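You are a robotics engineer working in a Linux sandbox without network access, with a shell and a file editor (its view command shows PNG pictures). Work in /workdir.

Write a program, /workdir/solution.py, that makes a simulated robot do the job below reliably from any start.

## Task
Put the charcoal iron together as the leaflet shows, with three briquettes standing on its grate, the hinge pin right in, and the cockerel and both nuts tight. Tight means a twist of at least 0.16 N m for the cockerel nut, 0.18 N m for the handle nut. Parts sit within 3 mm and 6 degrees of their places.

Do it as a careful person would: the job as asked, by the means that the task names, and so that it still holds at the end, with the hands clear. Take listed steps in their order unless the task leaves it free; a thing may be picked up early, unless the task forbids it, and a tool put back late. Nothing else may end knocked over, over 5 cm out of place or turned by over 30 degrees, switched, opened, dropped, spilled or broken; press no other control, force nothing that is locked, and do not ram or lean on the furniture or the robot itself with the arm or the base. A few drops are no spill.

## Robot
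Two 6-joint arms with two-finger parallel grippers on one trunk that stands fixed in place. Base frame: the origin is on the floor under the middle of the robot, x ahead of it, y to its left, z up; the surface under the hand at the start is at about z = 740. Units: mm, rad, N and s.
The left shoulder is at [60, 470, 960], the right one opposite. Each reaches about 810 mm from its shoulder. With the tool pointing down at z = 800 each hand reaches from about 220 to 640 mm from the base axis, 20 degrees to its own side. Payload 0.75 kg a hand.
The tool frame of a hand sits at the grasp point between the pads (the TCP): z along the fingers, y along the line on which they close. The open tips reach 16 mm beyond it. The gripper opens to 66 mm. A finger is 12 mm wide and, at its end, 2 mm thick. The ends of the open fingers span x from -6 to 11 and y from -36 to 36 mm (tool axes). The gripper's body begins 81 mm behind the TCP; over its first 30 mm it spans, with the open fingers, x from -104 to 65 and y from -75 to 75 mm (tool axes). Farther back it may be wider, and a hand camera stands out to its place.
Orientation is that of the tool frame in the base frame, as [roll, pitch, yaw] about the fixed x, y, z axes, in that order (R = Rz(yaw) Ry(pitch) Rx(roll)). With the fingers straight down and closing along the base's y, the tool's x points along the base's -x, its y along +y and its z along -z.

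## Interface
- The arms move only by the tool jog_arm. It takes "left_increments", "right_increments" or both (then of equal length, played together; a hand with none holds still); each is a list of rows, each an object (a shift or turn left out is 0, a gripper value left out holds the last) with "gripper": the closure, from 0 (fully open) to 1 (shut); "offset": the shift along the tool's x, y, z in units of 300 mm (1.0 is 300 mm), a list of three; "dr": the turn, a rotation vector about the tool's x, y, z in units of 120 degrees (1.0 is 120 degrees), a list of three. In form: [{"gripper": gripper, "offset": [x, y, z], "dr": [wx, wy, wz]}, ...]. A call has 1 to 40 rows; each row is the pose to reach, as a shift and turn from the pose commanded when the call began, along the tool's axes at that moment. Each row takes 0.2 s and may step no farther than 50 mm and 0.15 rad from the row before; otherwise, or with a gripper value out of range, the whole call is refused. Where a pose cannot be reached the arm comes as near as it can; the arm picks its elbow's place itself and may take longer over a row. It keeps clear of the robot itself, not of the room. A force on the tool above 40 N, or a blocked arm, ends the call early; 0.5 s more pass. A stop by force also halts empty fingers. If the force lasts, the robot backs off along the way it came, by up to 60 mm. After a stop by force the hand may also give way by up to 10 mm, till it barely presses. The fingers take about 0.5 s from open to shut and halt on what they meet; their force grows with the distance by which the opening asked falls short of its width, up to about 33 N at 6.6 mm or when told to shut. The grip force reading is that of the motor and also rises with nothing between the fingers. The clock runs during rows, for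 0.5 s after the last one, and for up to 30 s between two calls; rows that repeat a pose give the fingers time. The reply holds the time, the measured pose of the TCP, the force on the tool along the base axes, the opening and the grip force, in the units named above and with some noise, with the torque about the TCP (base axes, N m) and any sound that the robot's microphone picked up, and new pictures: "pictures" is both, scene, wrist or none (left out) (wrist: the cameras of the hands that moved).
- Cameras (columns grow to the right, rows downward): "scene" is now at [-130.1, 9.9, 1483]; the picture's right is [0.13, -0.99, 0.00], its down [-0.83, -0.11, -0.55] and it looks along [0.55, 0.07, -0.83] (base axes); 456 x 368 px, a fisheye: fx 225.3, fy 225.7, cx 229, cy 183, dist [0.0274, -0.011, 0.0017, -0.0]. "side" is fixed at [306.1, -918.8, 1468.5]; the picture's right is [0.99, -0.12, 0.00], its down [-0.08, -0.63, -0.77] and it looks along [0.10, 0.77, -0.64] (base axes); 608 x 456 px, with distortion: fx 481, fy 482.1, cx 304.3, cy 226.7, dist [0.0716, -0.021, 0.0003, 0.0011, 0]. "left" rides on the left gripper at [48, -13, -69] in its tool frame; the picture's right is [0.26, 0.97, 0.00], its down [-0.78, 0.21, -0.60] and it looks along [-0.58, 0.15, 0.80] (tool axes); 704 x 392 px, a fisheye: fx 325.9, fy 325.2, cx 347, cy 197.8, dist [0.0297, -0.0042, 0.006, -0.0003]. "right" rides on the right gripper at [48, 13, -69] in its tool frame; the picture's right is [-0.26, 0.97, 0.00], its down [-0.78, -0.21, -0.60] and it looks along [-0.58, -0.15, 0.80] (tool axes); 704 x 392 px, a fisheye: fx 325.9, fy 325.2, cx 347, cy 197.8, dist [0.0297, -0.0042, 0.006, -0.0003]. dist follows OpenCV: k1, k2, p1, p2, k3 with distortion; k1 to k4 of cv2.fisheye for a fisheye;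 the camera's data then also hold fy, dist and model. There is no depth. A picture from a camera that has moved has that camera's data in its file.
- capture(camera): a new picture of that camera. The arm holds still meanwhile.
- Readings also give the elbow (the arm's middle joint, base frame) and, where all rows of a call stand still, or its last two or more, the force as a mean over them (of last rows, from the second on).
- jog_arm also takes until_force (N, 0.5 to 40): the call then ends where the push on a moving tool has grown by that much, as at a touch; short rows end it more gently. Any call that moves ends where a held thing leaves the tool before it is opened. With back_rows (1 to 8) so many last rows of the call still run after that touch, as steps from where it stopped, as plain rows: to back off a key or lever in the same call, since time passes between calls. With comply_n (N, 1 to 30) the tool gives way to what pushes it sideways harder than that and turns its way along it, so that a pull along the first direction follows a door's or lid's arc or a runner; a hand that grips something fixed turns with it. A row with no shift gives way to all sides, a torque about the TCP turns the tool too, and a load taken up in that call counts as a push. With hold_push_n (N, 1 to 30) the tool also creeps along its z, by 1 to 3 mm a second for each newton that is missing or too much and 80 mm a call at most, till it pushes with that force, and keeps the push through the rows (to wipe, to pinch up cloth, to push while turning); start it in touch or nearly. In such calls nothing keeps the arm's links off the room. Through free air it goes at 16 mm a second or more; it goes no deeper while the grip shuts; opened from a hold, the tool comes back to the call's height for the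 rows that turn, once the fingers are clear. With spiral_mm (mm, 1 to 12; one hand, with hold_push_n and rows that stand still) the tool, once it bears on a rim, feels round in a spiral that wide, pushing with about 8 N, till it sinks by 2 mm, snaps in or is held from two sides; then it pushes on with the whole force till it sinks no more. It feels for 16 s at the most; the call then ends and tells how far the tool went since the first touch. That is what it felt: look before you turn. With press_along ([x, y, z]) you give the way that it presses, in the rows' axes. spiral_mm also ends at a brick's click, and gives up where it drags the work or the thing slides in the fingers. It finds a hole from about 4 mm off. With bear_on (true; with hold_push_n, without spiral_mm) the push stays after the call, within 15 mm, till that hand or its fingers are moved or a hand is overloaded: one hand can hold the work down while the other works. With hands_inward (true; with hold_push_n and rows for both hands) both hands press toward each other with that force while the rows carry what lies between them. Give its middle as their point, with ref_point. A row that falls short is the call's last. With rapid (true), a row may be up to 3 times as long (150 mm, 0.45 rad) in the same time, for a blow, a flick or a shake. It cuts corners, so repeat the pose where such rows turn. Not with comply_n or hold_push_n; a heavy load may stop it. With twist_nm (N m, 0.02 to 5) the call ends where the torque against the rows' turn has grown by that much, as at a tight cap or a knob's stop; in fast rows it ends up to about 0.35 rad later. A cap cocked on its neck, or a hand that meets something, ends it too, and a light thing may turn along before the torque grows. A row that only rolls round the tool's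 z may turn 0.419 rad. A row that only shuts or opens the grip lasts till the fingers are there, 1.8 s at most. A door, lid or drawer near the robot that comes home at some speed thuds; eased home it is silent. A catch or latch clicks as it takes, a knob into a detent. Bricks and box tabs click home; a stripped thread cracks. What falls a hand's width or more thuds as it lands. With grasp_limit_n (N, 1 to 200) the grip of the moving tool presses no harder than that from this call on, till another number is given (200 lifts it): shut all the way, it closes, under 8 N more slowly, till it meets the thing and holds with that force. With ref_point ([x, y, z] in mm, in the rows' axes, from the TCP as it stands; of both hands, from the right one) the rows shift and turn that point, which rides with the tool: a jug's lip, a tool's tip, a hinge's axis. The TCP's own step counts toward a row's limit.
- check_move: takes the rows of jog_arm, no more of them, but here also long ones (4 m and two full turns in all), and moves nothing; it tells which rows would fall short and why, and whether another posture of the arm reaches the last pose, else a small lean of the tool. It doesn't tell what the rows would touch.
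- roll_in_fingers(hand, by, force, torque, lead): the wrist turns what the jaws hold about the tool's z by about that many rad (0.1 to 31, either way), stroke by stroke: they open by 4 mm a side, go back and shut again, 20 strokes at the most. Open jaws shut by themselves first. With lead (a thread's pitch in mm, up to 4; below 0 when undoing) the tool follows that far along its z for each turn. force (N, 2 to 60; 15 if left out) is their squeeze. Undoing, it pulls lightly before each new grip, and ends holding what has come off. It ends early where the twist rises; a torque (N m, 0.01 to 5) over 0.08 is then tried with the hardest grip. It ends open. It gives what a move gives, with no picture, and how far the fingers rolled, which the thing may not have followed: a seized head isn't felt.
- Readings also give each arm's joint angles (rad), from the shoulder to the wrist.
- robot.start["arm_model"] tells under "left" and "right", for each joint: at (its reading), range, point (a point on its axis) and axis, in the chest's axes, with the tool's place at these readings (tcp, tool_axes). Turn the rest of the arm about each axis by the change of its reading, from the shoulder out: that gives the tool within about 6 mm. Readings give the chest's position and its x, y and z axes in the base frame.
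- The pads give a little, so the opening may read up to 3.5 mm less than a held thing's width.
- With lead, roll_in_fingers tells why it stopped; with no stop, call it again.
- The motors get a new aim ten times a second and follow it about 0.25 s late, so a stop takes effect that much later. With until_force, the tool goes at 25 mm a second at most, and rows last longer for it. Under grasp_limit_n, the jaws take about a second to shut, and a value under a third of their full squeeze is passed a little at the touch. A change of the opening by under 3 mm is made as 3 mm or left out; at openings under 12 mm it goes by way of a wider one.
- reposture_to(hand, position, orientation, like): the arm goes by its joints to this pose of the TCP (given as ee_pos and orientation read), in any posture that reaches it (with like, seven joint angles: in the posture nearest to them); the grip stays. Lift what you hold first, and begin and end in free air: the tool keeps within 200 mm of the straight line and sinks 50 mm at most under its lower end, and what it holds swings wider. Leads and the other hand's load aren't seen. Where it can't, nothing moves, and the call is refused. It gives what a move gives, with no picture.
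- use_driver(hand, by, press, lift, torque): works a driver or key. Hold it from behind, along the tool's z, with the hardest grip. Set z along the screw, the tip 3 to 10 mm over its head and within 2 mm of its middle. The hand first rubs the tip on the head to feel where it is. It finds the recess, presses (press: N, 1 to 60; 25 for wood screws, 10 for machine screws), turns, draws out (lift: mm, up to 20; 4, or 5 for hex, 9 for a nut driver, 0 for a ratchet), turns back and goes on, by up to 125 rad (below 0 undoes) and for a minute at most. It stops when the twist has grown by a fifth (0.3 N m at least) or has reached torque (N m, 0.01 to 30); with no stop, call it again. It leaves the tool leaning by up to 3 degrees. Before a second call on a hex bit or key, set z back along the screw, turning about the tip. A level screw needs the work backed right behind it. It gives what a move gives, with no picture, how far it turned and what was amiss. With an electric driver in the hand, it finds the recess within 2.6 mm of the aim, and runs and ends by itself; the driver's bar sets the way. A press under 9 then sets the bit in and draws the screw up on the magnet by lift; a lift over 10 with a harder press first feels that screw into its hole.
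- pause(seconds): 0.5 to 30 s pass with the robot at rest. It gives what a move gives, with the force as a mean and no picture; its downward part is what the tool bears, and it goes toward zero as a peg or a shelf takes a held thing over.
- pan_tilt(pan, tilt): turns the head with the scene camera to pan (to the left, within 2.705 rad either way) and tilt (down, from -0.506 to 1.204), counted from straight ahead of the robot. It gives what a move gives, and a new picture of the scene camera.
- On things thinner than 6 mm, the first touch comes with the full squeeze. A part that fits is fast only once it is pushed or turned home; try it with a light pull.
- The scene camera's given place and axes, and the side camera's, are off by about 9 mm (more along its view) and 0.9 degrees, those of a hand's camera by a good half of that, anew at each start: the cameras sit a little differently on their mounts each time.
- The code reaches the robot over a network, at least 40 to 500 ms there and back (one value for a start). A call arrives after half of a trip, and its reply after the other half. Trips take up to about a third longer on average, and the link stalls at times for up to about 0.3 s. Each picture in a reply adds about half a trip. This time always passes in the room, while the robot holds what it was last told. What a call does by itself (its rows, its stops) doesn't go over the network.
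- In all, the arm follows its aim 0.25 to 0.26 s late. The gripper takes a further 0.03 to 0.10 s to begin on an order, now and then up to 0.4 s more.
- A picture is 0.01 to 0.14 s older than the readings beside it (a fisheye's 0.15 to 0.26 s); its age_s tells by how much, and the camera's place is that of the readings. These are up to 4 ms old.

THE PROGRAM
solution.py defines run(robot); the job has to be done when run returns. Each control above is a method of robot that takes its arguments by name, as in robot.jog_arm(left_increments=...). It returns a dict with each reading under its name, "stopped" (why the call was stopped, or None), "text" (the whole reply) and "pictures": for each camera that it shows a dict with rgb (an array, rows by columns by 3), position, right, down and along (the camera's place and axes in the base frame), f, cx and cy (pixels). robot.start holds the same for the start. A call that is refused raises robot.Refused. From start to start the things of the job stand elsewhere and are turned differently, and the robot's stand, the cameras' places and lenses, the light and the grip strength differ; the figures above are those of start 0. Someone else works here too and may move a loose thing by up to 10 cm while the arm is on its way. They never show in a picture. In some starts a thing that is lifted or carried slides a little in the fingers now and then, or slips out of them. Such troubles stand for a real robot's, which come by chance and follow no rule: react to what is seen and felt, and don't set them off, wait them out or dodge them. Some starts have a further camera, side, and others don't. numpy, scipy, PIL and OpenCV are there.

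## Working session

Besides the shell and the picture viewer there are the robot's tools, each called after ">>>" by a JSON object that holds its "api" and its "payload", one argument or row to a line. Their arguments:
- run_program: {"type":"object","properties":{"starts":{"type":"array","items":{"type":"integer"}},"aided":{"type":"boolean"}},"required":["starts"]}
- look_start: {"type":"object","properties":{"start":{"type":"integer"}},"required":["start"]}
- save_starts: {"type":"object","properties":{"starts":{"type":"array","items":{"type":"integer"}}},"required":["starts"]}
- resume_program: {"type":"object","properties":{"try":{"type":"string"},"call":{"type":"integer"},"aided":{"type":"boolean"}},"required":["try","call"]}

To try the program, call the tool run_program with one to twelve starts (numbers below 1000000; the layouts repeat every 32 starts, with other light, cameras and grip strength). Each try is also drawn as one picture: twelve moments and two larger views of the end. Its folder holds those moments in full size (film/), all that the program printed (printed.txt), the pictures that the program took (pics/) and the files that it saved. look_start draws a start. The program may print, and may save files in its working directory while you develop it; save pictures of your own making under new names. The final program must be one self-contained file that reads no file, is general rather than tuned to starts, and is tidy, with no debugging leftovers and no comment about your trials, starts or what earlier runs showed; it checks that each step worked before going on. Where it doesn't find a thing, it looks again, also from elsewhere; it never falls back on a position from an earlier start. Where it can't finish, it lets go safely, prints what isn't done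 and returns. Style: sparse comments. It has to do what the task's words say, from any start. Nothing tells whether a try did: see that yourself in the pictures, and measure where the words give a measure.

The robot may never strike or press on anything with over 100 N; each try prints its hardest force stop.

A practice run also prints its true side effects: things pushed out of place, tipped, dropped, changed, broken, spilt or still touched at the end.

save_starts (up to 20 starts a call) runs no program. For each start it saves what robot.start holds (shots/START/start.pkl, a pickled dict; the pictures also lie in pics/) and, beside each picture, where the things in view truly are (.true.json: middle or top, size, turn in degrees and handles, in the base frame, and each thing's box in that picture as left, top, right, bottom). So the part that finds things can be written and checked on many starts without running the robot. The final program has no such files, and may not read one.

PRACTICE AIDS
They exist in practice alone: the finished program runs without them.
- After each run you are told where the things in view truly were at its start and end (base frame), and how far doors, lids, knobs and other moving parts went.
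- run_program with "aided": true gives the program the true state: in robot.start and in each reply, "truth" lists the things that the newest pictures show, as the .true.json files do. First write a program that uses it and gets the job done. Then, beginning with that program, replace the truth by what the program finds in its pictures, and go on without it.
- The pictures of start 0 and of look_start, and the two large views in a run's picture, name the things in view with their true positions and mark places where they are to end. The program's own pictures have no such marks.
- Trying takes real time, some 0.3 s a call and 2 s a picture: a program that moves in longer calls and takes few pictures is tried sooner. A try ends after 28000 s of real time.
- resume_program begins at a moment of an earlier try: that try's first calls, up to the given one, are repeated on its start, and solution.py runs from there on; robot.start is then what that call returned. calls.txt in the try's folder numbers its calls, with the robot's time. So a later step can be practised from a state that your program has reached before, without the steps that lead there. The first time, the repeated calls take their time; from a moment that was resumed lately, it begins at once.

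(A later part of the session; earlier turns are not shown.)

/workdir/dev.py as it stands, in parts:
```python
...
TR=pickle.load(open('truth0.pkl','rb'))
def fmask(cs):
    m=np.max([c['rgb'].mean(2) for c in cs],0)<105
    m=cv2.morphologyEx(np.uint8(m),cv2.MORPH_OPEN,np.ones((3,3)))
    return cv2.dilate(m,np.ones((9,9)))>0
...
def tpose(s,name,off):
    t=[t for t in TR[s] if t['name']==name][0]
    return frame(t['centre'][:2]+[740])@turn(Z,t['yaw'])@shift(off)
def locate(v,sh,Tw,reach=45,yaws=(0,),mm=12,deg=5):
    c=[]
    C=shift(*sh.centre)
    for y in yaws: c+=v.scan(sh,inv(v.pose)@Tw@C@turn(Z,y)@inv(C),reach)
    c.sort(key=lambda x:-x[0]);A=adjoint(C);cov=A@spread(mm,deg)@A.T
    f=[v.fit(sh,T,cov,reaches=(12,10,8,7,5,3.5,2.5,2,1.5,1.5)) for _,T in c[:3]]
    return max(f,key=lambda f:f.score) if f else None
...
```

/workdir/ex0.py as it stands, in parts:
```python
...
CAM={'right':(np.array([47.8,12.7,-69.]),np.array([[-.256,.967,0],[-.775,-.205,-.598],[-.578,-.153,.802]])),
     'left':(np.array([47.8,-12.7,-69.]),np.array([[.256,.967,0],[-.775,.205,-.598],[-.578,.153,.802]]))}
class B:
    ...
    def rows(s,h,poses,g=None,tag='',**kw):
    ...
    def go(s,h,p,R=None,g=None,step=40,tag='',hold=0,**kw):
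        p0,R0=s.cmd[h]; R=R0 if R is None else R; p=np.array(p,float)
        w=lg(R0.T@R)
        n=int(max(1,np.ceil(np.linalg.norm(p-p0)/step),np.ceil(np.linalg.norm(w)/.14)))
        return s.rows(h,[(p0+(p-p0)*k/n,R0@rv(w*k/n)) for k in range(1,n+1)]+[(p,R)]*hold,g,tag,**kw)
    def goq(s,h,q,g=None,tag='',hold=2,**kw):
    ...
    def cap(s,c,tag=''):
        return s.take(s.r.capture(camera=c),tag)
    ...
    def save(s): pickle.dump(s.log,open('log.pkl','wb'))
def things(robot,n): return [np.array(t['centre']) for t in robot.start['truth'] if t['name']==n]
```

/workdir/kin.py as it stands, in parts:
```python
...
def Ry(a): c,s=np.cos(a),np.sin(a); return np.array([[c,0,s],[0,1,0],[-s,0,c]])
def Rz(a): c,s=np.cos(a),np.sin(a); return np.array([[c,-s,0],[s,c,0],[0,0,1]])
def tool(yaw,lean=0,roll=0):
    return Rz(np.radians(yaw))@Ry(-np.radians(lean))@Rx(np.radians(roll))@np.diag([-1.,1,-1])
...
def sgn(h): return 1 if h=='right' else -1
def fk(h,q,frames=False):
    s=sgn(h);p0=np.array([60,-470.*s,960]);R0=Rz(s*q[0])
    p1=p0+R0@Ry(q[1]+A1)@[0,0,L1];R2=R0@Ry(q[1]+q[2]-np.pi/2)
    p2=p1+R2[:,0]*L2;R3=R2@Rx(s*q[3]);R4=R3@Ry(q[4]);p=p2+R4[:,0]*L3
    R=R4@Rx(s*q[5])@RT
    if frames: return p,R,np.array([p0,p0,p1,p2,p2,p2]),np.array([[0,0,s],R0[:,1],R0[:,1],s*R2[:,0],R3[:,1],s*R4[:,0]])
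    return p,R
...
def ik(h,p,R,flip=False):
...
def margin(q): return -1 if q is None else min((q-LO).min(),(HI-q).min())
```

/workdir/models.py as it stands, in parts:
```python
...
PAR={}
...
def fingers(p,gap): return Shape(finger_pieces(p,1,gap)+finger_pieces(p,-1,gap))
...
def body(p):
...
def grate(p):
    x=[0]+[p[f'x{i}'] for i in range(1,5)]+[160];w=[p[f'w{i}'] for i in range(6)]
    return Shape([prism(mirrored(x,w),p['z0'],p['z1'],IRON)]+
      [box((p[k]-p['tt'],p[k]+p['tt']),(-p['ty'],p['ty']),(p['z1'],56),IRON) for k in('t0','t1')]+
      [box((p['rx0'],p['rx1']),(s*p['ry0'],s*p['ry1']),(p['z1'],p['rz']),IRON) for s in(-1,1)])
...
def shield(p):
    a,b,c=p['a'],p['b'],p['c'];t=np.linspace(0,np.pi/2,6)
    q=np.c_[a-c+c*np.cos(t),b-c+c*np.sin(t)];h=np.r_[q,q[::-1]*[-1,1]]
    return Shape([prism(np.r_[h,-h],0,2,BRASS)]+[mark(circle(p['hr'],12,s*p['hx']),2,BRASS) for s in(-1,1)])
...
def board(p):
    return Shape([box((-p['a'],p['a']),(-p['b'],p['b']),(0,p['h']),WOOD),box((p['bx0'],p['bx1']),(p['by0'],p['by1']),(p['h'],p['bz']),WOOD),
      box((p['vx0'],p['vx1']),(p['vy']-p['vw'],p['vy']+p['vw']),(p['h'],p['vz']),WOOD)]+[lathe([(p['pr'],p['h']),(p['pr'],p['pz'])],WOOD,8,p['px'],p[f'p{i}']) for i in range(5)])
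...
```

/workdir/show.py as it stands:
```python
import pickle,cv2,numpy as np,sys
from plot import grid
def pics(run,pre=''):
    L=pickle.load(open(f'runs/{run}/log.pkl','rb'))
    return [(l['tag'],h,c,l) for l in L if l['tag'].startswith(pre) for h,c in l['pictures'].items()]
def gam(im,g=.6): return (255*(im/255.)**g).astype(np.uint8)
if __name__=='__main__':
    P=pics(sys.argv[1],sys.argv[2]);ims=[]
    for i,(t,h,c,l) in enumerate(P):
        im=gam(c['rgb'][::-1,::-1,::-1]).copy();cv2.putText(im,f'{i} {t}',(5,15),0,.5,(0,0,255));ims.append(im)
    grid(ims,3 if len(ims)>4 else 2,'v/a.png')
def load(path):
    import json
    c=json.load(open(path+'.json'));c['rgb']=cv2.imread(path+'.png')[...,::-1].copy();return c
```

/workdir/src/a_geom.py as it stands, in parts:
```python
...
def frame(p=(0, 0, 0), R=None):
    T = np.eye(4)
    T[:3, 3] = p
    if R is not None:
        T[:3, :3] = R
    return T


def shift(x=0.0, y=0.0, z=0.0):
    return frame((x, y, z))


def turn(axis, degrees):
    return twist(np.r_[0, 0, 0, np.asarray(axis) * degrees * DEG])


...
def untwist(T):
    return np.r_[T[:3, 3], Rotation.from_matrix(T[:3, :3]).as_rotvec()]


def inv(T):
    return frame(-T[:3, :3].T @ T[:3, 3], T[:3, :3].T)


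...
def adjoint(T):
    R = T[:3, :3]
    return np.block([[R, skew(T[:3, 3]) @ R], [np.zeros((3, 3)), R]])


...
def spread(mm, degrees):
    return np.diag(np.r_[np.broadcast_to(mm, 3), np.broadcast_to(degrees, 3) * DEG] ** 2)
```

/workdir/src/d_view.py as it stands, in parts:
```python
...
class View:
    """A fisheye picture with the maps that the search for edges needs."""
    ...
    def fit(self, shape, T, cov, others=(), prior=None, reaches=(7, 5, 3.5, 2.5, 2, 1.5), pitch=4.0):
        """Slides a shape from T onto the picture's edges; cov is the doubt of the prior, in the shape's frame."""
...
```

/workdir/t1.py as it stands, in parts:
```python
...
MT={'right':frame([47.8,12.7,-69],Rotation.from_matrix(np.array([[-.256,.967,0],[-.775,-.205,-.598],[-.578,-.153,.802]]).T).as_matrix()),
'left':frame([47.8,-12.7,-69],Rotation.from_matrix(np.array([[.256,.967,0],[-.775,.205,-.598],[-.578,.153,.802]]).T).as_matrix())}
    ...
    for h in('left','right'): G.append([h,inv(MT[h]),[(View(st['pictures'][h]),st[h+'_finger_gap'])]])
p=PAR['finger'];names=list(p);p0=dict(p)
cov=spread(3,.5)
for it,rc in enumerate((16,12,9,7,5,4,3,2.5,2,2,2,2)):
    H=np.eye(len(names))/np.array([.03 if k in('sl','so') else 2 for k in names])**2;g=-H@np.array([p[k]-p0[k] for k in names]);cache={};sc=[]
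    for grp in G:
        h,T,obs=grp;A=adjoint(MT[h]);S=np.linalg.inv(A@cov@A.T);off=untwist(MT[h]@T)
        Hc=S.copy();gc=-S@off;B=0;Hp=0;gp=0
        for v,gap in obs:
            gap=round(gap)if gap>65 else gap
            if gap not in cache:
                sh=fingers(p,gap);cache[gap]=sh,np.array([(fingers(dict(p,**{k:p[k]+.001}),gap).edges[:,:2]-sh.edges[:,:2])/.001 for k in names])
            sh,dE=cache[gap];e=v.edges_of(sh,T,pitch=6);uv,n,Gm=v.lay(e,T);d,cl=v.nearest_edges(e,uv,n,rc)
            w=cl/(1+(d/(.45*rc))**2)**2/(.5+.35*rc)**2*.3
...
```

View /workdir/v/a.png

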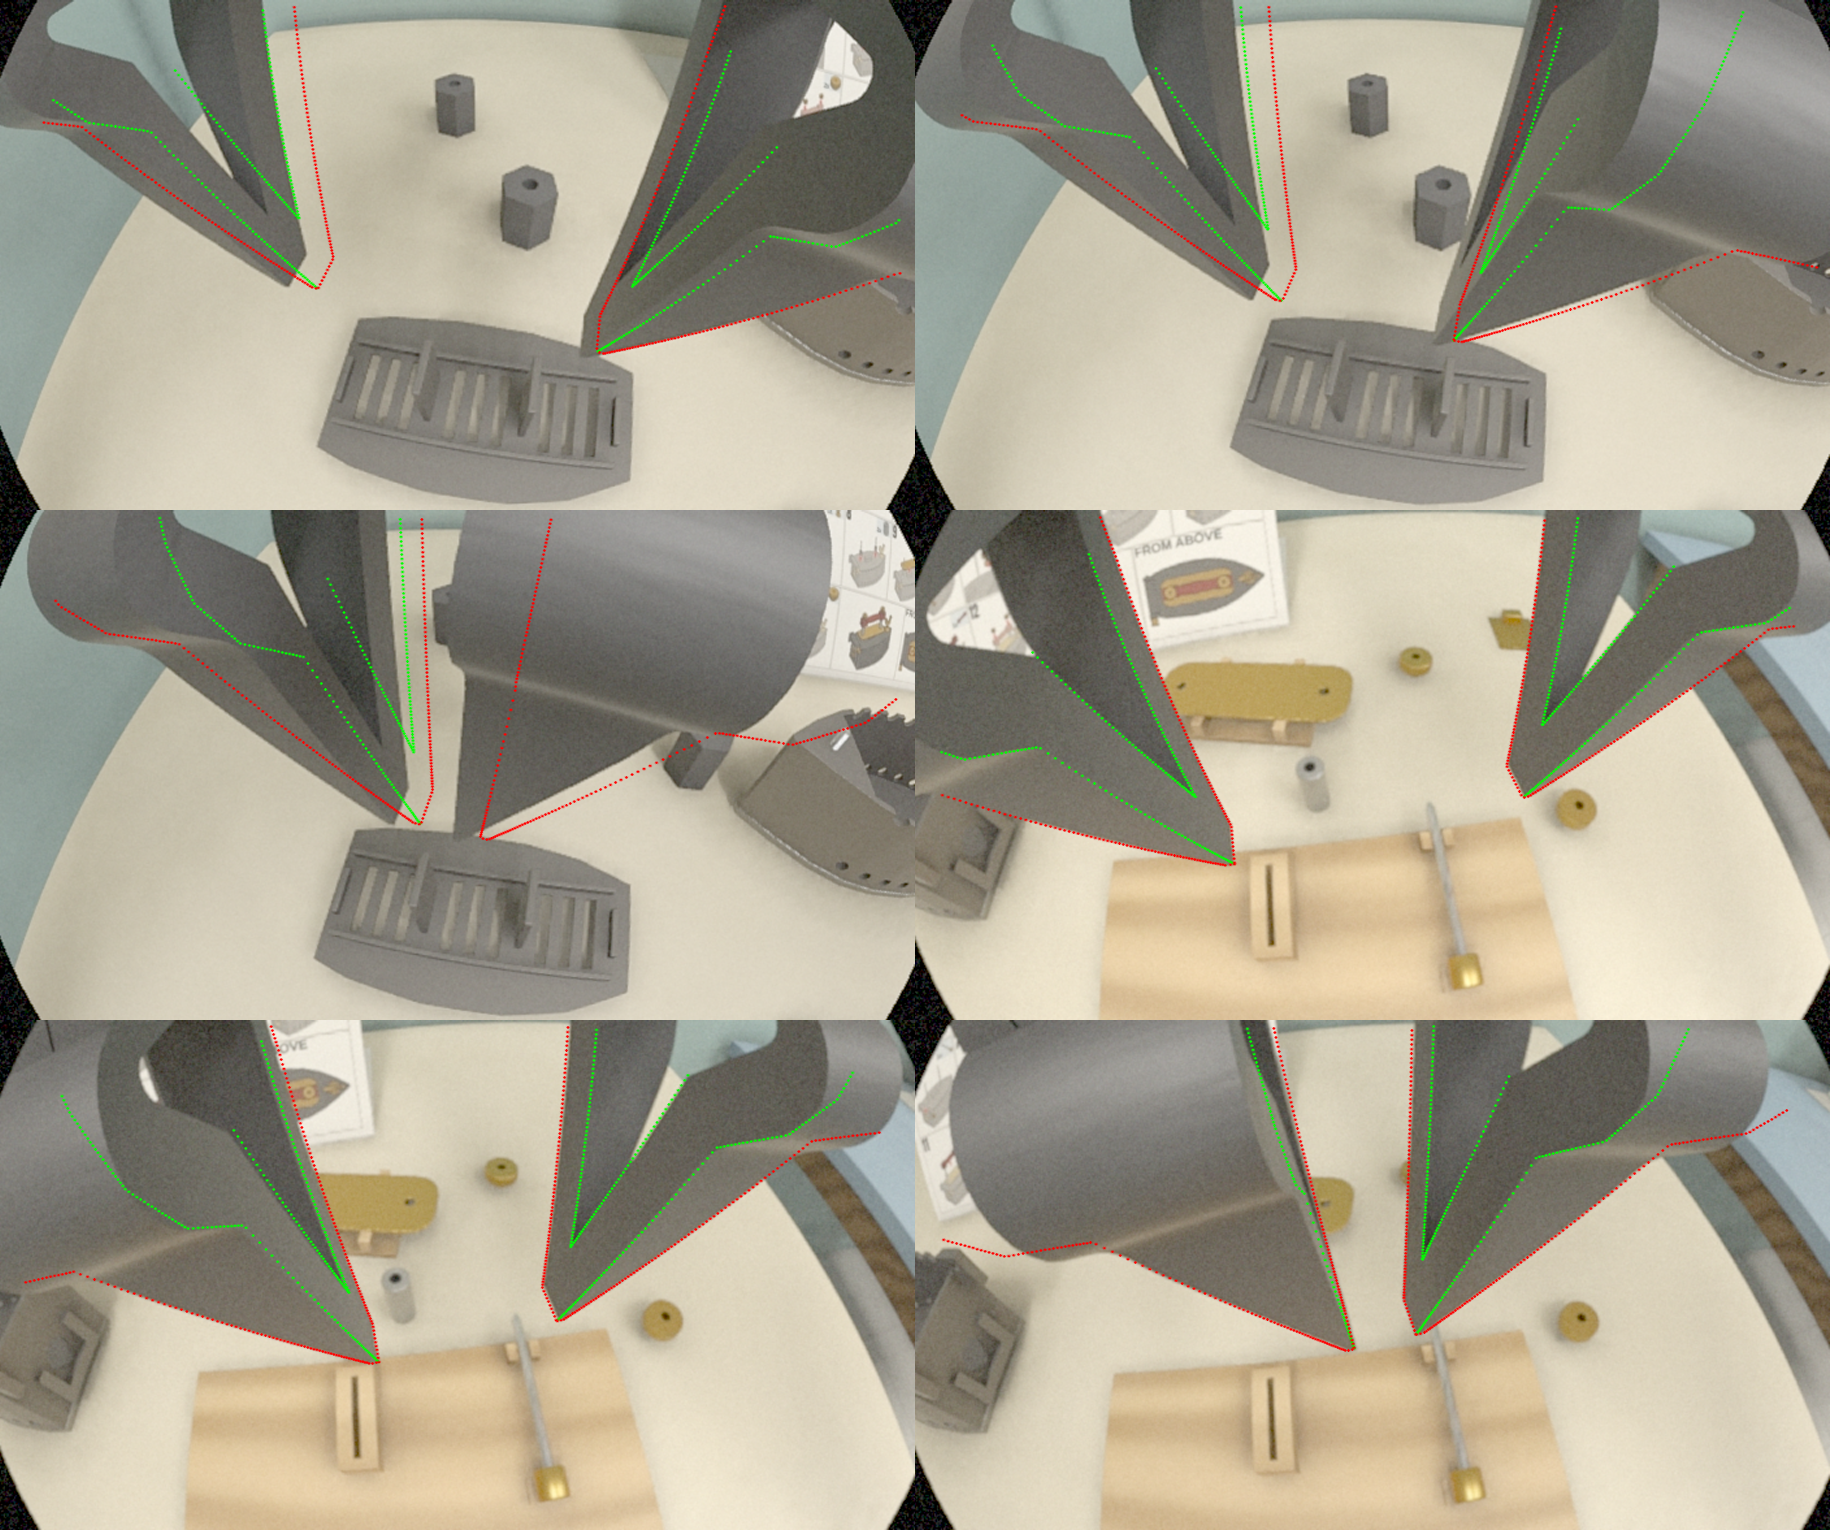

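```bash
cd /workdir && python3 - <<'E'
s=open('t1.py').read()
s=s.replace("for it,rc in enumerate((16,12,9,7,5,4,3,2.5,2,2,2,2)):","""for grp in G:
    h,T,obs=grp;v,gap=obs[0];sh=fingers(p,gap);A=adjoint(MT[h]);best=None
    for d in itertools.product((-3.5,0,3.5),(-3.5,0,3.5),(-4,4)):
        f=v.fit(sh,shift(*d)@T,A@cov@A.T,prior=T,reaches=(16,12,9,6,4,3),pitch=14)
        if best is None or f.score>best.score: best=f
        if best.score>.7: break
    grp[1]=best.T
for it,rc in enumerate((5,5,5,4,4,3,3,2.5,2,2,2,2)):""")
s=s.replace("p0=dict(p)","p0=dict(p,y0=1,sl=.06,xr=6,xl=-5)")
open('t1.py','w').write(s)
E
time python3 t1.py
```

```text
5 0.6743425537758535
5 0.674492409192109
5 0.6742774707394734
4 0.6916301468081234
4 0.695358090531353
3 0.6966711861261783
3 0.6992450700503916
2.5 0.6998199060885105
2 0.7002847564395672
2 0.7010723670430723
2 0.7017698908113429
2 0.7023870083490098
y0=-0.03(0.05) sl=0.09(0.00) t=1.91(0.13) so=0.32(0.01) xr=8.38(0.32) xl=-1.46(0.32) x1=19.71(0.30) z1=-39.45(0.17) x2=26.75(0.31) z2=-46.72(0.19) x3=28.84(0.33) z3=-52.85(0.48) x4=28.41(0.41) z4=-59.59(1.45) x5=26.82(0.65) z5=-65.45(1.93) xk=-20.56(0.31) cx=2.40(0.31) cz=-1.93(0.16) ex=11.49(0.50) ez=-45.94(1.86) gx=-12.77(0.71) yb=25.25(0.12)
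right [-0.68  0.1  -1.49  0.05  0.05  0.1 ] [2.38 2.86 5.81 0.31 0.21 0.29]
[[-0.75 -2.05  4.14  0.6   0.21 -0.34]
 [-0.52  0.96 -0.98  0.78 -0.17 -0.36]]
left [-0.56  0.14  0.71 -0.02 -0.06  0.04] [4.01 3.1  5.03 0.3  0.21 0.29]
[[-6.29 -3.1   5.39  0.06  0.01  0.59]
 [-7.98  1.15  2.12  0.2  -0.1   0.32]]
[0.84 0.87 0.67 0.66 0.56 0.1  0.85 0.83 0.66 0.7  0.64 0.06 0.84 0.76 0.67 0.48 0.17 0.74 0.66 0.57 0.48 0.07 0.81 0.7  0.67 0.67 0.67 0.79 0.8  0.65 0.75 0.74 0.74 0.62 0.71 0.93 0.78 0.65 0.88
 0.83 0.81 0.74 0.68 0.77 0.72 0.65 0.84 0.68 0.78 0.7  0.8  0.71 0.7  0.69 0.75 0.71 0.7  0.77 0.72 0.74 0.68 0.75 0.81 0.83 0.72 0.65 0.75 0.65 0.81 0.76 0.81 0.62 0.57 0.67 0.74 0.71 0.84 0.81
 0.76 0.74 0.73 0.74 0.74 0.67 0.84 0.81 0.76 0.75 0.79 0.75]
real	0m37.750s
user	0m36.460s
sys	0m1.440s
```

View /workdir/v/a.png

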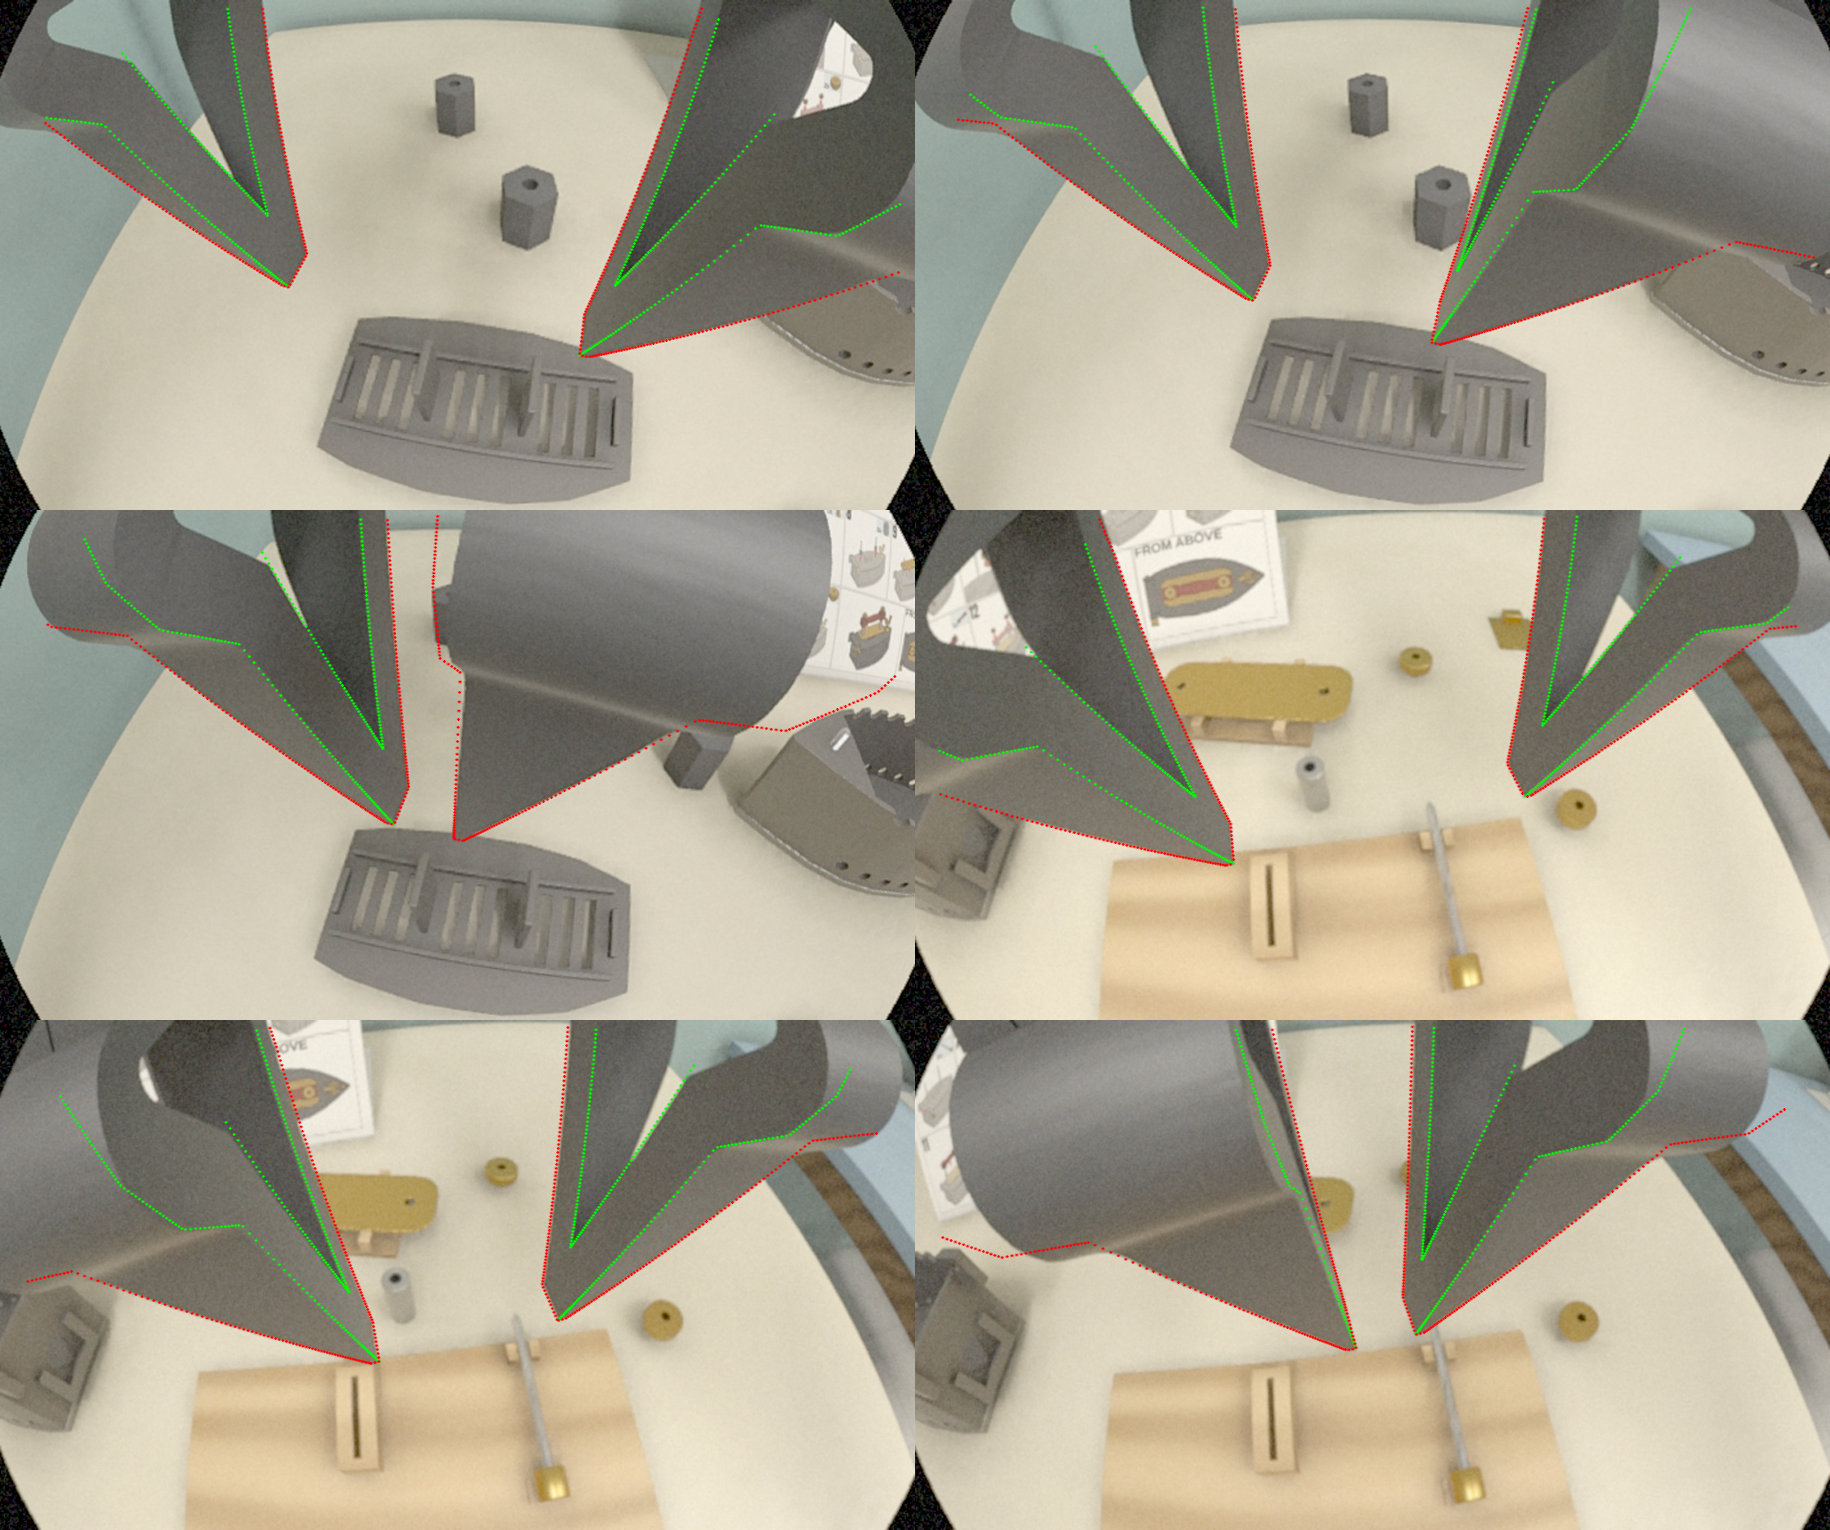

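```bash
cd /workdir
python3 - <<'E'
import pickle,numpy as np
T=pickle.load(open('/workdir/truth0.pkl','rb'))
for s in range(32):
    b=[t for t in T[s] if t['name']=='charcoal iron body'][0];c=b['centre']
    print(s,c[:2],b['yaw'],int(np.hypot(c[0]-60,c[1]-470)),int(np.hypot(c[0]-60,c[1]+470)),end=' | ' if s%3<2 else '\n')
E
cat kin.py ex0.py > solution.py; cat >> solution.py <<'E'
def run(robot):
    b=B(robot);b.quiet=True;rng=np.random.default_rng(0)
    try:
        pin=things(robot,'hinge pin');pin=pin[0] if pin else np.array([430,-330,756])
        lid=things(robot,'iron lid')[0];grate=things(robot,'fire grate')[0]
        tg={'right':np.array([pin[0]-35,pin[1]+70,748]),'left':(lid+grate)/2*[1,1,0]+[0,0,755]}
        def pose(h,yaw,lean,ly,dist):
            R=Rz(np.radians(ly))@Ry(-np.radians(lean))@Rz(np.radians(yaw-ly))@np.diag([-1.,1,-1])
            cp,cR=CAM[h];u=cR[2]*np.cos(.25)-cR[1]*np.sin(.25)
            p=tg[h]-R@u*dist-R@cp;q=ik(h,p,R)
            pts=p+np.array([[0,36,16],[0,-36,16],[-104,75,-81],[-104,-75,-81],[65,75,-81],[65,-75,-81]])@R.T
            if margin(q)<.15 or pts[:,2].min()<(820 if h=='right' else 875) or q[4]<.3 or p[0]<230 or p[0]>600: return None
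            return q
        for h in('right','left'):
            s=sgn(h);az=np.degrees(np.arctan2(tg[h][1]+470*s,tg[h][0]-60));Q=[]
            while len(Q)<22:
                q=pose(h,az+rng.uniform(-160,160),rng.uniform(0,35),az+rng.uniform(-120,120),rng.uniform(170,270))
                if q is not None:Q.append(q)
            Q.sort(key=lambda q:q[5])
            for q in Q:
                b.goq(h,q,tag='far',hold=4);b.rows(h,[b.cmd[h]],tag='k',pictures='wrist')
            q0=pose(h,az,0,az,200 if h=='right' else 270)
            b.goq(h,q0,hold=3)
            for j in range(6):
                for sg in(1,-1):
                    d=np.eye(6)[j]*sg*np.radians(3)
                    b.rows(h,[fk(h,q0+d*t) for t in(.5,1,1,1,.66,.33,0,0,0,0,0)],tag=f'j{j}{sg}',pictures='wrist')
            b.goq(h,ik(h,[300,-330*s,1000],tool(30*s,0)),hold=0)
        t=[t for t in robot.start['truth'] if t['name']=='charcoal iron body'][0]
        h='left' if t['centre'][1]>0 else 'right';s=sgn(h);b.quiet=False
        c=np.array(t['centre']);u=Rz(np.radians(t['yaw']))
        r=b.cap('scene');t=[t for t in r['truth'] if t['name']=='charcoal iron body'][0];c=np.array(t['centre']);u=Rz(np.radians(t['yaw']));print(t)
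        best=None
        for side in(1,-1):
            for fl in(0,180):
                for lean in(0,10,20):
                    p=c+u@[-5,side*51,0];p[2]=740+78-10;R=tool(t['yaw']+fl,lean);q=ik(h,p,R);q2=ik(h,p+[0,0,70],R)
                    if min(margin(q),margin(q2))>.1 and (best is None or lean<best[0]): best=lean,p,R,q2
        lean,p,R,q2=best
        b.goq(h,ik(h,p+[0,0,130]-R[:,2]*[40,40,0]-[20,0,0],R),g=.4);b.goq(h,q2,hold=3);b.cap(h)
        b.go(h,p,step=10,hold=3,tag='down');b.rows(h,[b.cmd[h]]*4,g=1,tag='shut',pictures='both')
        for dz in(10,20,35,50,35,20,10,0): b.go(h,p+[0,0,dz],step=5,hold=4,tag=f'lift{dz}',pictures='both' if dz in(20,50) else 'none');print([(t['centre'],t['yaw'],t['tilt']) for t in b.st['truth'] if t['name']=='charcoal iron body'],b.st[h+'_ft_torque'])
        b.rows(h,[b.cmd[h]]*3,g=.4);b.go(h,p+[0,0,70])
    finally: b.save()
E
```

```text
0 [509.0, -21.0] -89.0 665 634 | 1 [499.0, 74.0] 87.0 591 699 | 2 [581.0, 37.0] -94.0 677 726
3 [507.0, 108.0] -100.0 575 730 | 4 [534.0, -17.0] -96.0 679 655 | 5 [527.0, 16.0] -166.0 651 674
6 [539.0, 22.0] -136.0 655 686 | 7 [482.0, 10.0] 83.0 624 639 | 8 [390.0, 232.0] -172.0 406 775
9 [566.0, 26.0] -89.0 673 708 | 10 [529.0, -73.0] 89.0 717 614 | 11 [455.0, 166.0] -87.0 498 748
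12 [523.0, 26.0] 62.0 641 678 | 13 [549.0, -13.0] -178.0 687 669 | 14 [533.0, 98.0] -178.0 601 739
15 [482.0, 94.0] 139.0 565 704 | 16 [476.0, -55.0] 22.0 669 587 | 17 [513.0, -46.0] -15.0 686 620
18 [465.0, -89.0] 143.0 690 556 | 19 [494.0, -24.0] 92.0 657 622 | 20 [571.0, 57.0] -28.0 657 734
21 [487.0, -93.0] 6.0 706 569 | 22 [525.0, -66.0] -91.0 709 615 | 23 [534.0, -69.0] 37.0 717 620
24 [516.0, -4.0] -92.0 657 651 | 25 [456.0, -38.0] -92.0 644 586 | 26 [565.0, 8.0] 178.0 684 695
27 [615.0, 78.0] -90.0 679 779 | 28 [571.0, -1.0] 72.0 694 693 | 29 [548.0, 19.0] 76.0 664 690
30 [569.0, 59.0] 104.0 654 734 | 31 [519.0, 27.0] -166.0 637 676 | 
```

>>> {"api": "run_program", "payload": {
  "starts": [11,16],
  "aided": true
}}

```text
start 11: the program ran to its end; ended at 277 s after 137 calls; force stops 0; side effects: none; picture: runs/010_start11/film.png
truly, at the start (base frame, mm): charcoal iron body middle [455.0, 166.0, 787.0], turned -87.0 degrees; air shutter middle [251.0, -8.0, 746.0], turned 143.0 degrees; fire grate middle [455.0, 440.0, 768.0], turned -107.0 degrees; charcoal briquette middle [454.0, 575.0, 762.0], turned -1.0 degrees; charcoal briquette middle [563.0, 398.0, 762.0], turned -74.0 degrees; charcoal briquette middle [579.0, 258.0, 762.0], turned 82.0 degrees; iron lid middle [286.0, 412.0, 792.0], turned -89.0 degrees; hinge pin middle [397.0, -255.0, 756.0], turned -83.0 degrees; heat shield middle [536.0, -172.0, 759.0], turned -124.0 degrees; wooden handle middle [283.0, 203.0, 752.0], turned 74.0 degrees; short sleeve middle [340.0, 104.0, 750.0], turned 9.0 degrees; long sleeve middle [472.0, 8.0, 759.0], turned 11.0 degrees; short sleeve middle [487.0, -294.0, 750.0], turned 80.0 degrees; long sleeve middle [300.0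, -171.0, 767.0], turned 166.0 degrees; cockerel nut middle [405.0, -402.0, 749.0], turned -131.0 degrees; handle nut middle [555.0, -353.0, 747.0], turned 85.0 degrees
truly, at the end (base frame, mm): charcoal iron body middle [454.0, 170.0, 787.0], turned -89.0 degrees; air shutter middle [251.0, -8.0, 746.0], turned 143.0 degrees; fire grate middle [455.0, 440.0, 768.0], turned -107.0 degrees; charcoal briquette middle [454.0, 575.0, 762.0], turned -1.0 degrees; charcoal briquette middle [563.0, 398.0, 762.0], turned -74.0 degrees; charcoal briquette middle [579.0, 258.0, 762.0], turned 82.0 degrees; iron lid middle [286.0, 412.0, 792.0], turned -89.0 degrees; hinge pin middle [397.0, -255.0, 756.0], turned -83.0 degrees; heat shield middle [536.0, -172.0, 759.0], turned -124.0 degrees; wooden handle middle [283.0, 203.0, 752.0], turned 74.0 degrees; short sleeve middle [340.0, 104.0, 750.0], turned 9.0 degrees; long sleeve middle [472.0, 8.0, 759.0], turned 11.0 degrees; short sleeve middle [487.0, -294.0, 750.0], turned 80.0 degrees; long sleeve middle [300.0, -171.0, 767.0], turned 166.0 degrees; cockerel nut middle [405.0, -402.0, 749.0], turned -131.0 degrees; handle nut middle [555.0, -353.0, 747.0], turned 85.0 degrees
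{'name': 'charcoal iron body', 'centre': [455.0, 166.0, 787.0], 'size': [242.0, 108.0, 95.0], 'yaw': -87.0, 'tilt': 0, 'foot_top_z': [740.0, 835.0]}
 left t 251.9 at [483.8 175.9 938.7] err [-1.9  2.2  0.7] [ 0.2 -0.2  0.2] F [-9.1, 7.2, -2.3] gap 40.0 None
 left t 253.6 at [503.8 175.3 878.7] err [-1.9  1.6  0.7] [0.4 0.1 0.1] F [-8.1, 5.5, -0.1] gap 40.0 None
down left t 256.5 at [507.8 173.  813. ] err [ 2.1 -0.7  5. ] [-0.1 -0.6 -0. ] F [2.1, -1.3, 3.3] gap 40.0 None
shut left t 258.1 at [506.1 172.1 812.6] err [ 0.4 -1.6  4.6] [-0.1 -0.3  0.3] F [-0.7, -0.3, 6.7] gap 3.8 None
lift10 left t 260.2 at [505.3 173.  812.6] err [-0.4 -0.7 -5.4] [ 0.  -0.   0.6] F [0.1, -0.5, -7.1] gap 3.8 None
[([456.0, 167.0, 787.0], -87.0, 0)] [-0.26, -0.36, 0.07]
lift20 left t 262.1 at [502.3 176.2 812.9] err [ -3.4   2.5 -15.1] [0.7 1.1 1.2] F [-2.4, 1.3, -12.3] gap 4.1 None
[([453.0, 169.0, 788.0], -86.0, 0)] [-0.22, -0.57, 0.25]
lift35 left t 264.3 at [498.7 177.9 816.2] err [ -7.    4.2 -26.8] [1.5 2.3 1.5] F [0.4, -1.1, -16.9] gap 4.6 None
[([450.0, 171.0, 789.0], -86.0, 2)] [-0.2, -0.6, 0.28]
lift50 left t 266.4 at [495.7 177.2 821.4] err [-10.    3.5 -36.6] [2.  3.1 1.4] F [1.6, -4.1, -20.0] gap 5.1 None
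[([447.0, 171.0, 792.0], -86.0, 5)] [-0.21, -0.58, 0.24]
lift35 left t 268.6 at [498.3 174.1 819.7] err [ -7.4   0.4 -23.3] [1.4 2.1 0.1] F [7.7, -5.9, -15.3] gap 4.6 None
[([450.0, 170.0, 791.0], -88.0, 4)] [0.08, -0.15, 0.06]
lift20 left t 270.6 at [501.3 173.4 817. ] err [ -4.4  -0.3 -11. ] [ 0.7  1.2 -0.6] F [-0.3, 0.0, -12.2] gap 4.3 None
[([452.0, 169.0, 789.0], -89.0, 2)] [-0.13, -0.19, -0.07]
lift10 left t 272.7 at [503.5 174.4 813.3] err [-2.2  0.7 -4.7] [ 0.5  0.8 -0.6] F [-4.3, 1.8, -2.1] gap 3.8 None
[([453.0, 170.0, 787.0], -89.0, 0)] [0.03, -0.16, -0.06]
lift0 left t 274.5 at [504.5 173.9 813.1] err [-1.2  0.2  5.1] [ 0.4  0.4 -0.8] F [-2.0, 1.8, 12.1] gap 3.8 None
[([454.0, 170.0, 788.0], -89.0, 0)] [0.23, 0.09, -0.13]
 left t 276.0 at [507.2 172.4 812.1] err [ 1.5 -1.3  4.1] [ 0.  -0.3  0.1] F [0.6, -0.7, 2.2] gap 40.0 None
 left t 277.0 at [502.9 175.3 862.4] err [ -2.8   1.6 -15.6] [1.  1.2 0.1] F [-0.4, -0.5, -5.2] gap 40.0 None

start 16: the program ran to its end; ended at 329 s after 138 calls; force stops 0; side effects: none; picture: runs/010_start16/film.png
truly, at the start (base frame, mm): charcoal iron body middle [476.0, -55.0, 787.0], turned 22.0 degrees; air shutter middle [517.0, -526.0, 746.0], turned -162.0 degrees; fire grate middle [489.0, 186.0, 768.0], turned 107.0 degrees; charcoal briquette middle [659.0, 440.0, 762.0], turned -82.0 degrees; charcoal briquette middle [664.0, 270.0, 762.0], turned -179.0 degrees; charcoal briquette middle [628.0, 130.0, 762.0], turned 41.0 degrees; iron lid middle [314.0, 237.0, 792.0], turned -89.0 degrees; hinge pin middle [431.0, -370.0, 756.0], turned -90.0 degrees; heat shield middle [639.0, -277.0, 759.0], turned -101.0 degrees; wooden handle middle [303.0, -24.0, 752.0], turned -84.0 degrees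; short sleeve middle [508.0, -249.0, 750.0], turned -118.0 degrees; long sleeve middle [417.0, -203.0, 767.0], turned -149.0 degrees; short sleeve middle [363.0, -225.0, 758.0], turned -52.0 degrees; long sleeve middle [548.0, -421.0, 759.0], turned -81.0 degrees; cockerel nut middle [420.0, -487.0, 749.0], turned 17.0 degrees; handle nut middle [618.0, -501.0, 747.0], turned 43.0 degrees
truly, at the end (base frame, mm): charcoal iron body middle [475.0, -53.0, 787.0], turned 21.0 degrees; air shutter middle [517.0, -526.0, 746.0], turned -162.0 degrees; fire grate middle [489.0, 186.0, 768.0], turned 107.0 degrees; charcoal briquette middle [659.0, 440.0, 762.0], turned -82.0 degrees; charcoal briquette middle [664.0, 270.0, 762.0], turned -179.0 degrees; charcoal briquette middle [628.0, 130.0, 762.0], turned 41.0 degrees; iron lid middle [314.0, 237.0, 792.0], turned -89.0 degrees; hinge pin middle [431.0, -370.0, 756.0], turned -90.0 degrees; heat shield middle [639.0, -277.0, 759.0], turned -101.0 degrees; wooden handle middle [303.0, -24.0, 752.0], turned -84.0 degrees; short sleeve middle [508.0, -249.0, 750.0], turned -118.0 degrees; long sleeve middle [417.0, -203.0, 767.0], turned -149.0 degrees; short sleeve middle [363.0, -225.0, 758.0], turned -52.0 degrees; long sleeve middle [548.0, -421.0, 759.0], turned -81.0 degrees; cockerel nut middle [420.0, -487.0, 749.0], turned 17.0 degrees; handle nut middle [618.0, -501.0, 747.0], turned 43.0 degrees
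{'name': 'charcoal iron body', 'centre': [476.0, -55.0, 787.0], 'size': [242.0, 108.0, 95.0], 'yaw': 22.0, 'tilt': 0, 'foot_top_z': [740.0, 835.0]}
 right t 297.0 at [ 468.1 -105.5  940.1] err [-2.4 -1.3  2.1] [0.  0.2 0.2] F [-6.7, -5.8, -1.2] gap 40.0 None
 right t 299.0 at [ 489.  -104.1  881.6] err [-1.5  0.1  3.6] [ 0.1  0.  -0. ] F [-5.0, -4.2, 0.5] gap 40.0 None
down right t 302.7 at [ 491.6 -102.2  814.5] err [1.1 2.  6.5] [ 0.5 -0.4 -0.1] F [1.7, 1.9, 2.6] gap 40.0 None
shut right t 304.8 at [ 495.1 -107.6  812.8] err [ 4.6 -3.4  4.8] [-0.  -0.4  0.9] F [-1.3, -2.1, 5.8] gap 4.3 None
lift10 right t 307.4 at [ 493.8 -108.1  812.9] err [ 3.3 -3.9 -5.1] [-0.3 -0.1  0.7] F [-2.0, -4.4, -4.8] gap 4.3 None
[([476.0, -53.0, 787.0], 22.0, 0)] [-0.06, -0.43, 0.19]
lift20 right t 309.6 at [ 489.2 -110.5  813.4] err [ -1.3  -6.3 -14.6] [-1.2  1.  -0.6] F [-5.1, -5.0, -11.7] gap 4.3 None
[([472.0, -55.0, 788.0], 20.0, 0)] [-0.13, -0.39, -0.04]
lift35 right t 312.3 at [ 485.8 -111.5  816.7] err [ -4.7  -7.3 -26.3] [-2.1  2.  -0.9] F [-5.4, -4.4, -17.1] gap 4.3 None
[([469.0, -57.0, 789.0], 19.0, 2)] [-0.3, -0.35, -0.15]
lift50 right t 314.7 at [ 483.8 -108.8  825.9] err [ -6.7  -4.6 -32.1] [-2.5  2.6 -0.7] F [-4.6, -2.9, -18.2] gap 5.4 None
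[([467.0, -56.0, 794.0], 20.0, 7)] [-0.3, -0.32, -0.07]
lift35 right t 317.5 at [ 488.1 -110.6  822. ] err [ -2.4  -6.4 -21. ] [-2.   1.7  0.2] F [6.2, 3.8, -10.7] gap 4.9 None
[([470.0, -57.0, 792.0], 21.0, 4)] [-0.42, -0.08, 0.07]
lift20 right t 319.8 at [ 490.  -111.2  816.8] err [ -0.5  -7.  -11.2] [-1.6  1.2  0.2] F [-3.1, -5.9, -8.9] gap 4.3 None
[([472.0, -56.0, 789.0], 21.0, 1)] [-0.46, -0.06, 0.1]
lift10 right t 322.4 at [ 491.3 -110.4  814. ] err [ 0.8 -6.2 -4. ] [-1.3  0.9  0.2] F [-1.4, -4.1, 3.1] gap 4.1 None
[([473.0, -55.0, 787.0], 21.0, 0)] [-0.64, 0.22, 0.09]
lift0 right t 324.6 at [ 494.  -108.2  813.8] err [ 3.5 -4.   5.8] [-0.7  0.   0.4] F [-0.3, -2.7, 12.5] gap 4.3 None
[([475.0, -53.0, 787.0], 21.0, 0)] [-0.47, 0.18, 0.14]
 right t 327.1 at [ 493.9 -108.1  813.9] err [ 3.4 -3.9  5.9] [-0.7  0.   0.6] F [-1.9, -1.9, -0.6] gap 39.2 None
 right t 328.5 at [ 488.6 -106.9  861.7] err [ -1.9  -2.7 -16.3] [-1.2  1.3  0.1] F [0.3, 0.7, -4.0] gap 39.2 None
```

```bash
cd /workdir
cat >> dev.py <<'E'
MT={'right':frame([47.8,12.7,-69],Rotation.from_matrix(np.array([[-.256,.967,0],[-.775,-.205,-.598],[-.578,-.153,.802]]).T).as_matrix()),
'left':frame([47.8,-12.7,-69],Rotation.from_matrix(np.array([[.256,.967,0],[-.775,.205,-.598],[-.578,.153,.802]]).T).as_matrix())}
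def mountfit(v,h,gap=66):
    sh=fingers(PAR['finger'],gap);A=adjoint(MT[h]);best=None;T=inv(MT[h]);cov=A@spread((3,3,5.5),.3)@A.T
    for d in itertools.product((0,-4,4),(0,-4,4),(-4,4)):
        f=v.fit(sh,shift(*d)@T,cov,prior=T,reaches=(16,12,9,6,4,3),pitch=14)
        if best is None or f.score>best.score: best=f
        if best.score>.7: break
    return v.fit(sh,best.T,cov,prior=T,reaches=(3,2,2,2))
E
cat > t2.py <<'E'
exec(open('dev.py').read())
import kin
OUTP={}
for s in(11,16):
    P=[x for x in pics(f'010_start{s}') if x[0][:1] in('k','j')]
    for h in('right','left'):
        cs=[x for x in P if x[1]==h];m=fmask([x[2] for x in cs])
        V=[View(x[2]) for x in cs];tint=np.median([v.tint for v in V],0);V=[View(x[2],tint) for x in cs]
        mf=[mountfit(v,h) for v in V[:6]];print(s,h,np.array([np.r_[untwist(inv(MT[h])@inv(f.T))*[1,1,1,57,57,57],f.score] for f in mf]))
        M=inv(max(mf,key=lambda f:f.score).T)
        for v in V: v.free[m]=0
        t=lambda n:[t for t in TR[s] if t['name']==n][0]
        if h=='right':
            p=t('hinge pin');items={'board':(board(PAR['board']),frame(p['centre'][:2]+[740])@turn(Z,p['yaw']+90)@shift(-41,70.5)),
              'shield':(shield(PAR['shield']),tpose(s,'heat shield',0)@shift(z=18))}
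        else: items={'lid':(lid(PAR['lid']),tpose(s,'iron lid',-99.5)),'grate':(grate(PAR['grate']),tpose(s,'fire grate',-80)),'body':(body(PAR['body']),tpose(s,'charcoal iron body',-99.2))}
        rec=[]
        for x,v in zip(cs,V):
            v.pose=v.pose@inv(MT[h])@M;r={}
            for k,(sh,Tw) in items.items():
                f=locate(v,sh,Tw,reach=36)
                if f and f.score>.45 and f.count>200: r[k]=(f.T,f.info,f.score,f.count)
            rec.append(dict(tag=x[0],q=np.array(x[3][h+'_joint angles'])[[0,1,3,4,5,6]],Tr=v.pose@inv(M),fits=r,cmd=x[3]['cmd'][h]))
        print([''.join(k[0] for k in r['fits']) for r in rec])
        OUTP[s,h]=dict(rec=rec,M=M,Mi=max(mf,key=lambda f:f.score).info,items={k:v[1] for k,v in items.items()})
pickle.dump(OUTP,open('kin.pkl','wb'))
E
time python3 t2.py
```

```text
11 right [[  2.53  -0.11 -12.67   0.15   0.15  -0.02   0.64]
 [  2.61  -0.09 -12.65   0.17   0.11  -0.01   0.63]
 [  2.54   0.02 -12.75   0.22   0.16   0.03   0.57]
 [  2.51  -0.06 -12.74   0.17   0.16  -0.01   0.61]
 [  2.57  -0.09 -12.63   0.17   0.13  -0.02   0.64]
 [  2.58  -0.14 -12.68   0.12   0.13  -0.02   0.62]]
['b', 'b', 'bs', 'bs', 'b', 'bs', 'b', 'b', 'bs', 'bs', 'bs', 'bs', 'bs', 'bs', 'b', 'bs', 'bs', 'b', 'bs', 'bs', 'bs', 'bs', 'bs', 'bs', 'bs', 'bs', 'bs', 'bs', 'bs', 'bs', 'bs', 'bs', 'bs', 'bs']
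11 left [[-1.64  0.65 -5.76 -0.01 -0.31 -0.14  0.59]
 [-1.59  0.63 -5.77 -0.02 -0.35 -0.15  0.64]
 [-1.65  0.62 -5.75 -0.04 -0.3  -0.13  0.64]
 [-1.49  0.63 -5.87 -0.06 -0.4  -0.15  0.66]
 [-1.55  0.64 -5.76 -0.02 -0.37 -0.14  0.59]
 [-1.56  0.63 -5.78 -0.05 -0.36 -0.13  0.67]]
['lgb', 'lg', 'lgb', 'lg', 'lg', 'lgb', 'lgb', 'lgb', 'lgb', 'lg', 'lg', 'lg', 'lg', 'lg', 'lg', 'lg', 'lg', 'lg', 'lg', 'lg', 'lg', 'lg', 'lg', 'lg', 'lg', 'lg', 'lg', 'lg', 'lg', 'lg', 'lg', 'lg', 'lg', 'lg']
16 right [[-7.44 -0.97  4.2  -0.43 -0.19  0.63  0.66]
 [-7.45 -0.97  4.2  -0.43 -0.18  0.63  0.66]
 [-7.33 -0.96  4.23 -0.41 -0.24  0.63  0.72]
 [-7.33 -0.98  4.2  -0.43 -0.24  0.63  0.69]
 [-7.41 -0.97  4.2  -0.43 -0.2   0.62  0.69]
 [-7.3  -0.97  4.19 -0.43 -0.26  0.63  0.75]]
['b', 'b', 'bs', 'bs', 'b', 'b', 'b', 'b', 'b', 'bs', 'bs', 'bs', 'bs', 'bs', 'b', 'b', 'bs', 'b', 'b', 'bs', 'b', 'b', 'bs', 'bs', 'bs', 'bs', 'bs', 'bs', 'bs', 'bs', 'bs', 'bs', 'bs', 'bs']
16 left [[-0.51  0.01 -2.58 -0.45 -0.07  0.52  0.56]
 [-0.54  0.03 -2.5  -0.43 -0.06  0.5   0.63]
 [-0.58  0.03 -2.52 -0.43 -0.02  0.51  0.64]
 [-0.39  0.02 -2.56 -0.44 -0.14  0.51  0.61]
 [-0.42  0.07 -2.51 -0.38 -0.12  0.52  0.54]
 [-0.58  0.05 -2.5  -0.41 -0.03  0.49  0.6 ]]
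['lgb', 'lgb', 'gb', 'lgb', 'lgb', 'gb', 'lgb', 'g', 'gb', 'lg', 'lg', 'lg', 'lg', 'lg', 'lg', 'lg', 'lg', 'lg', 'lg', 'lg', 'lg', 'lg', 'lgb', 'lgb', 'lgb', 'lg', 'lgb', 'lg', 'lg', 'lg', 'lgb', 'lg', 'lg', 'lgb']
real	0m50.324s
user	0m48.571s
sys	0m1.451s
```

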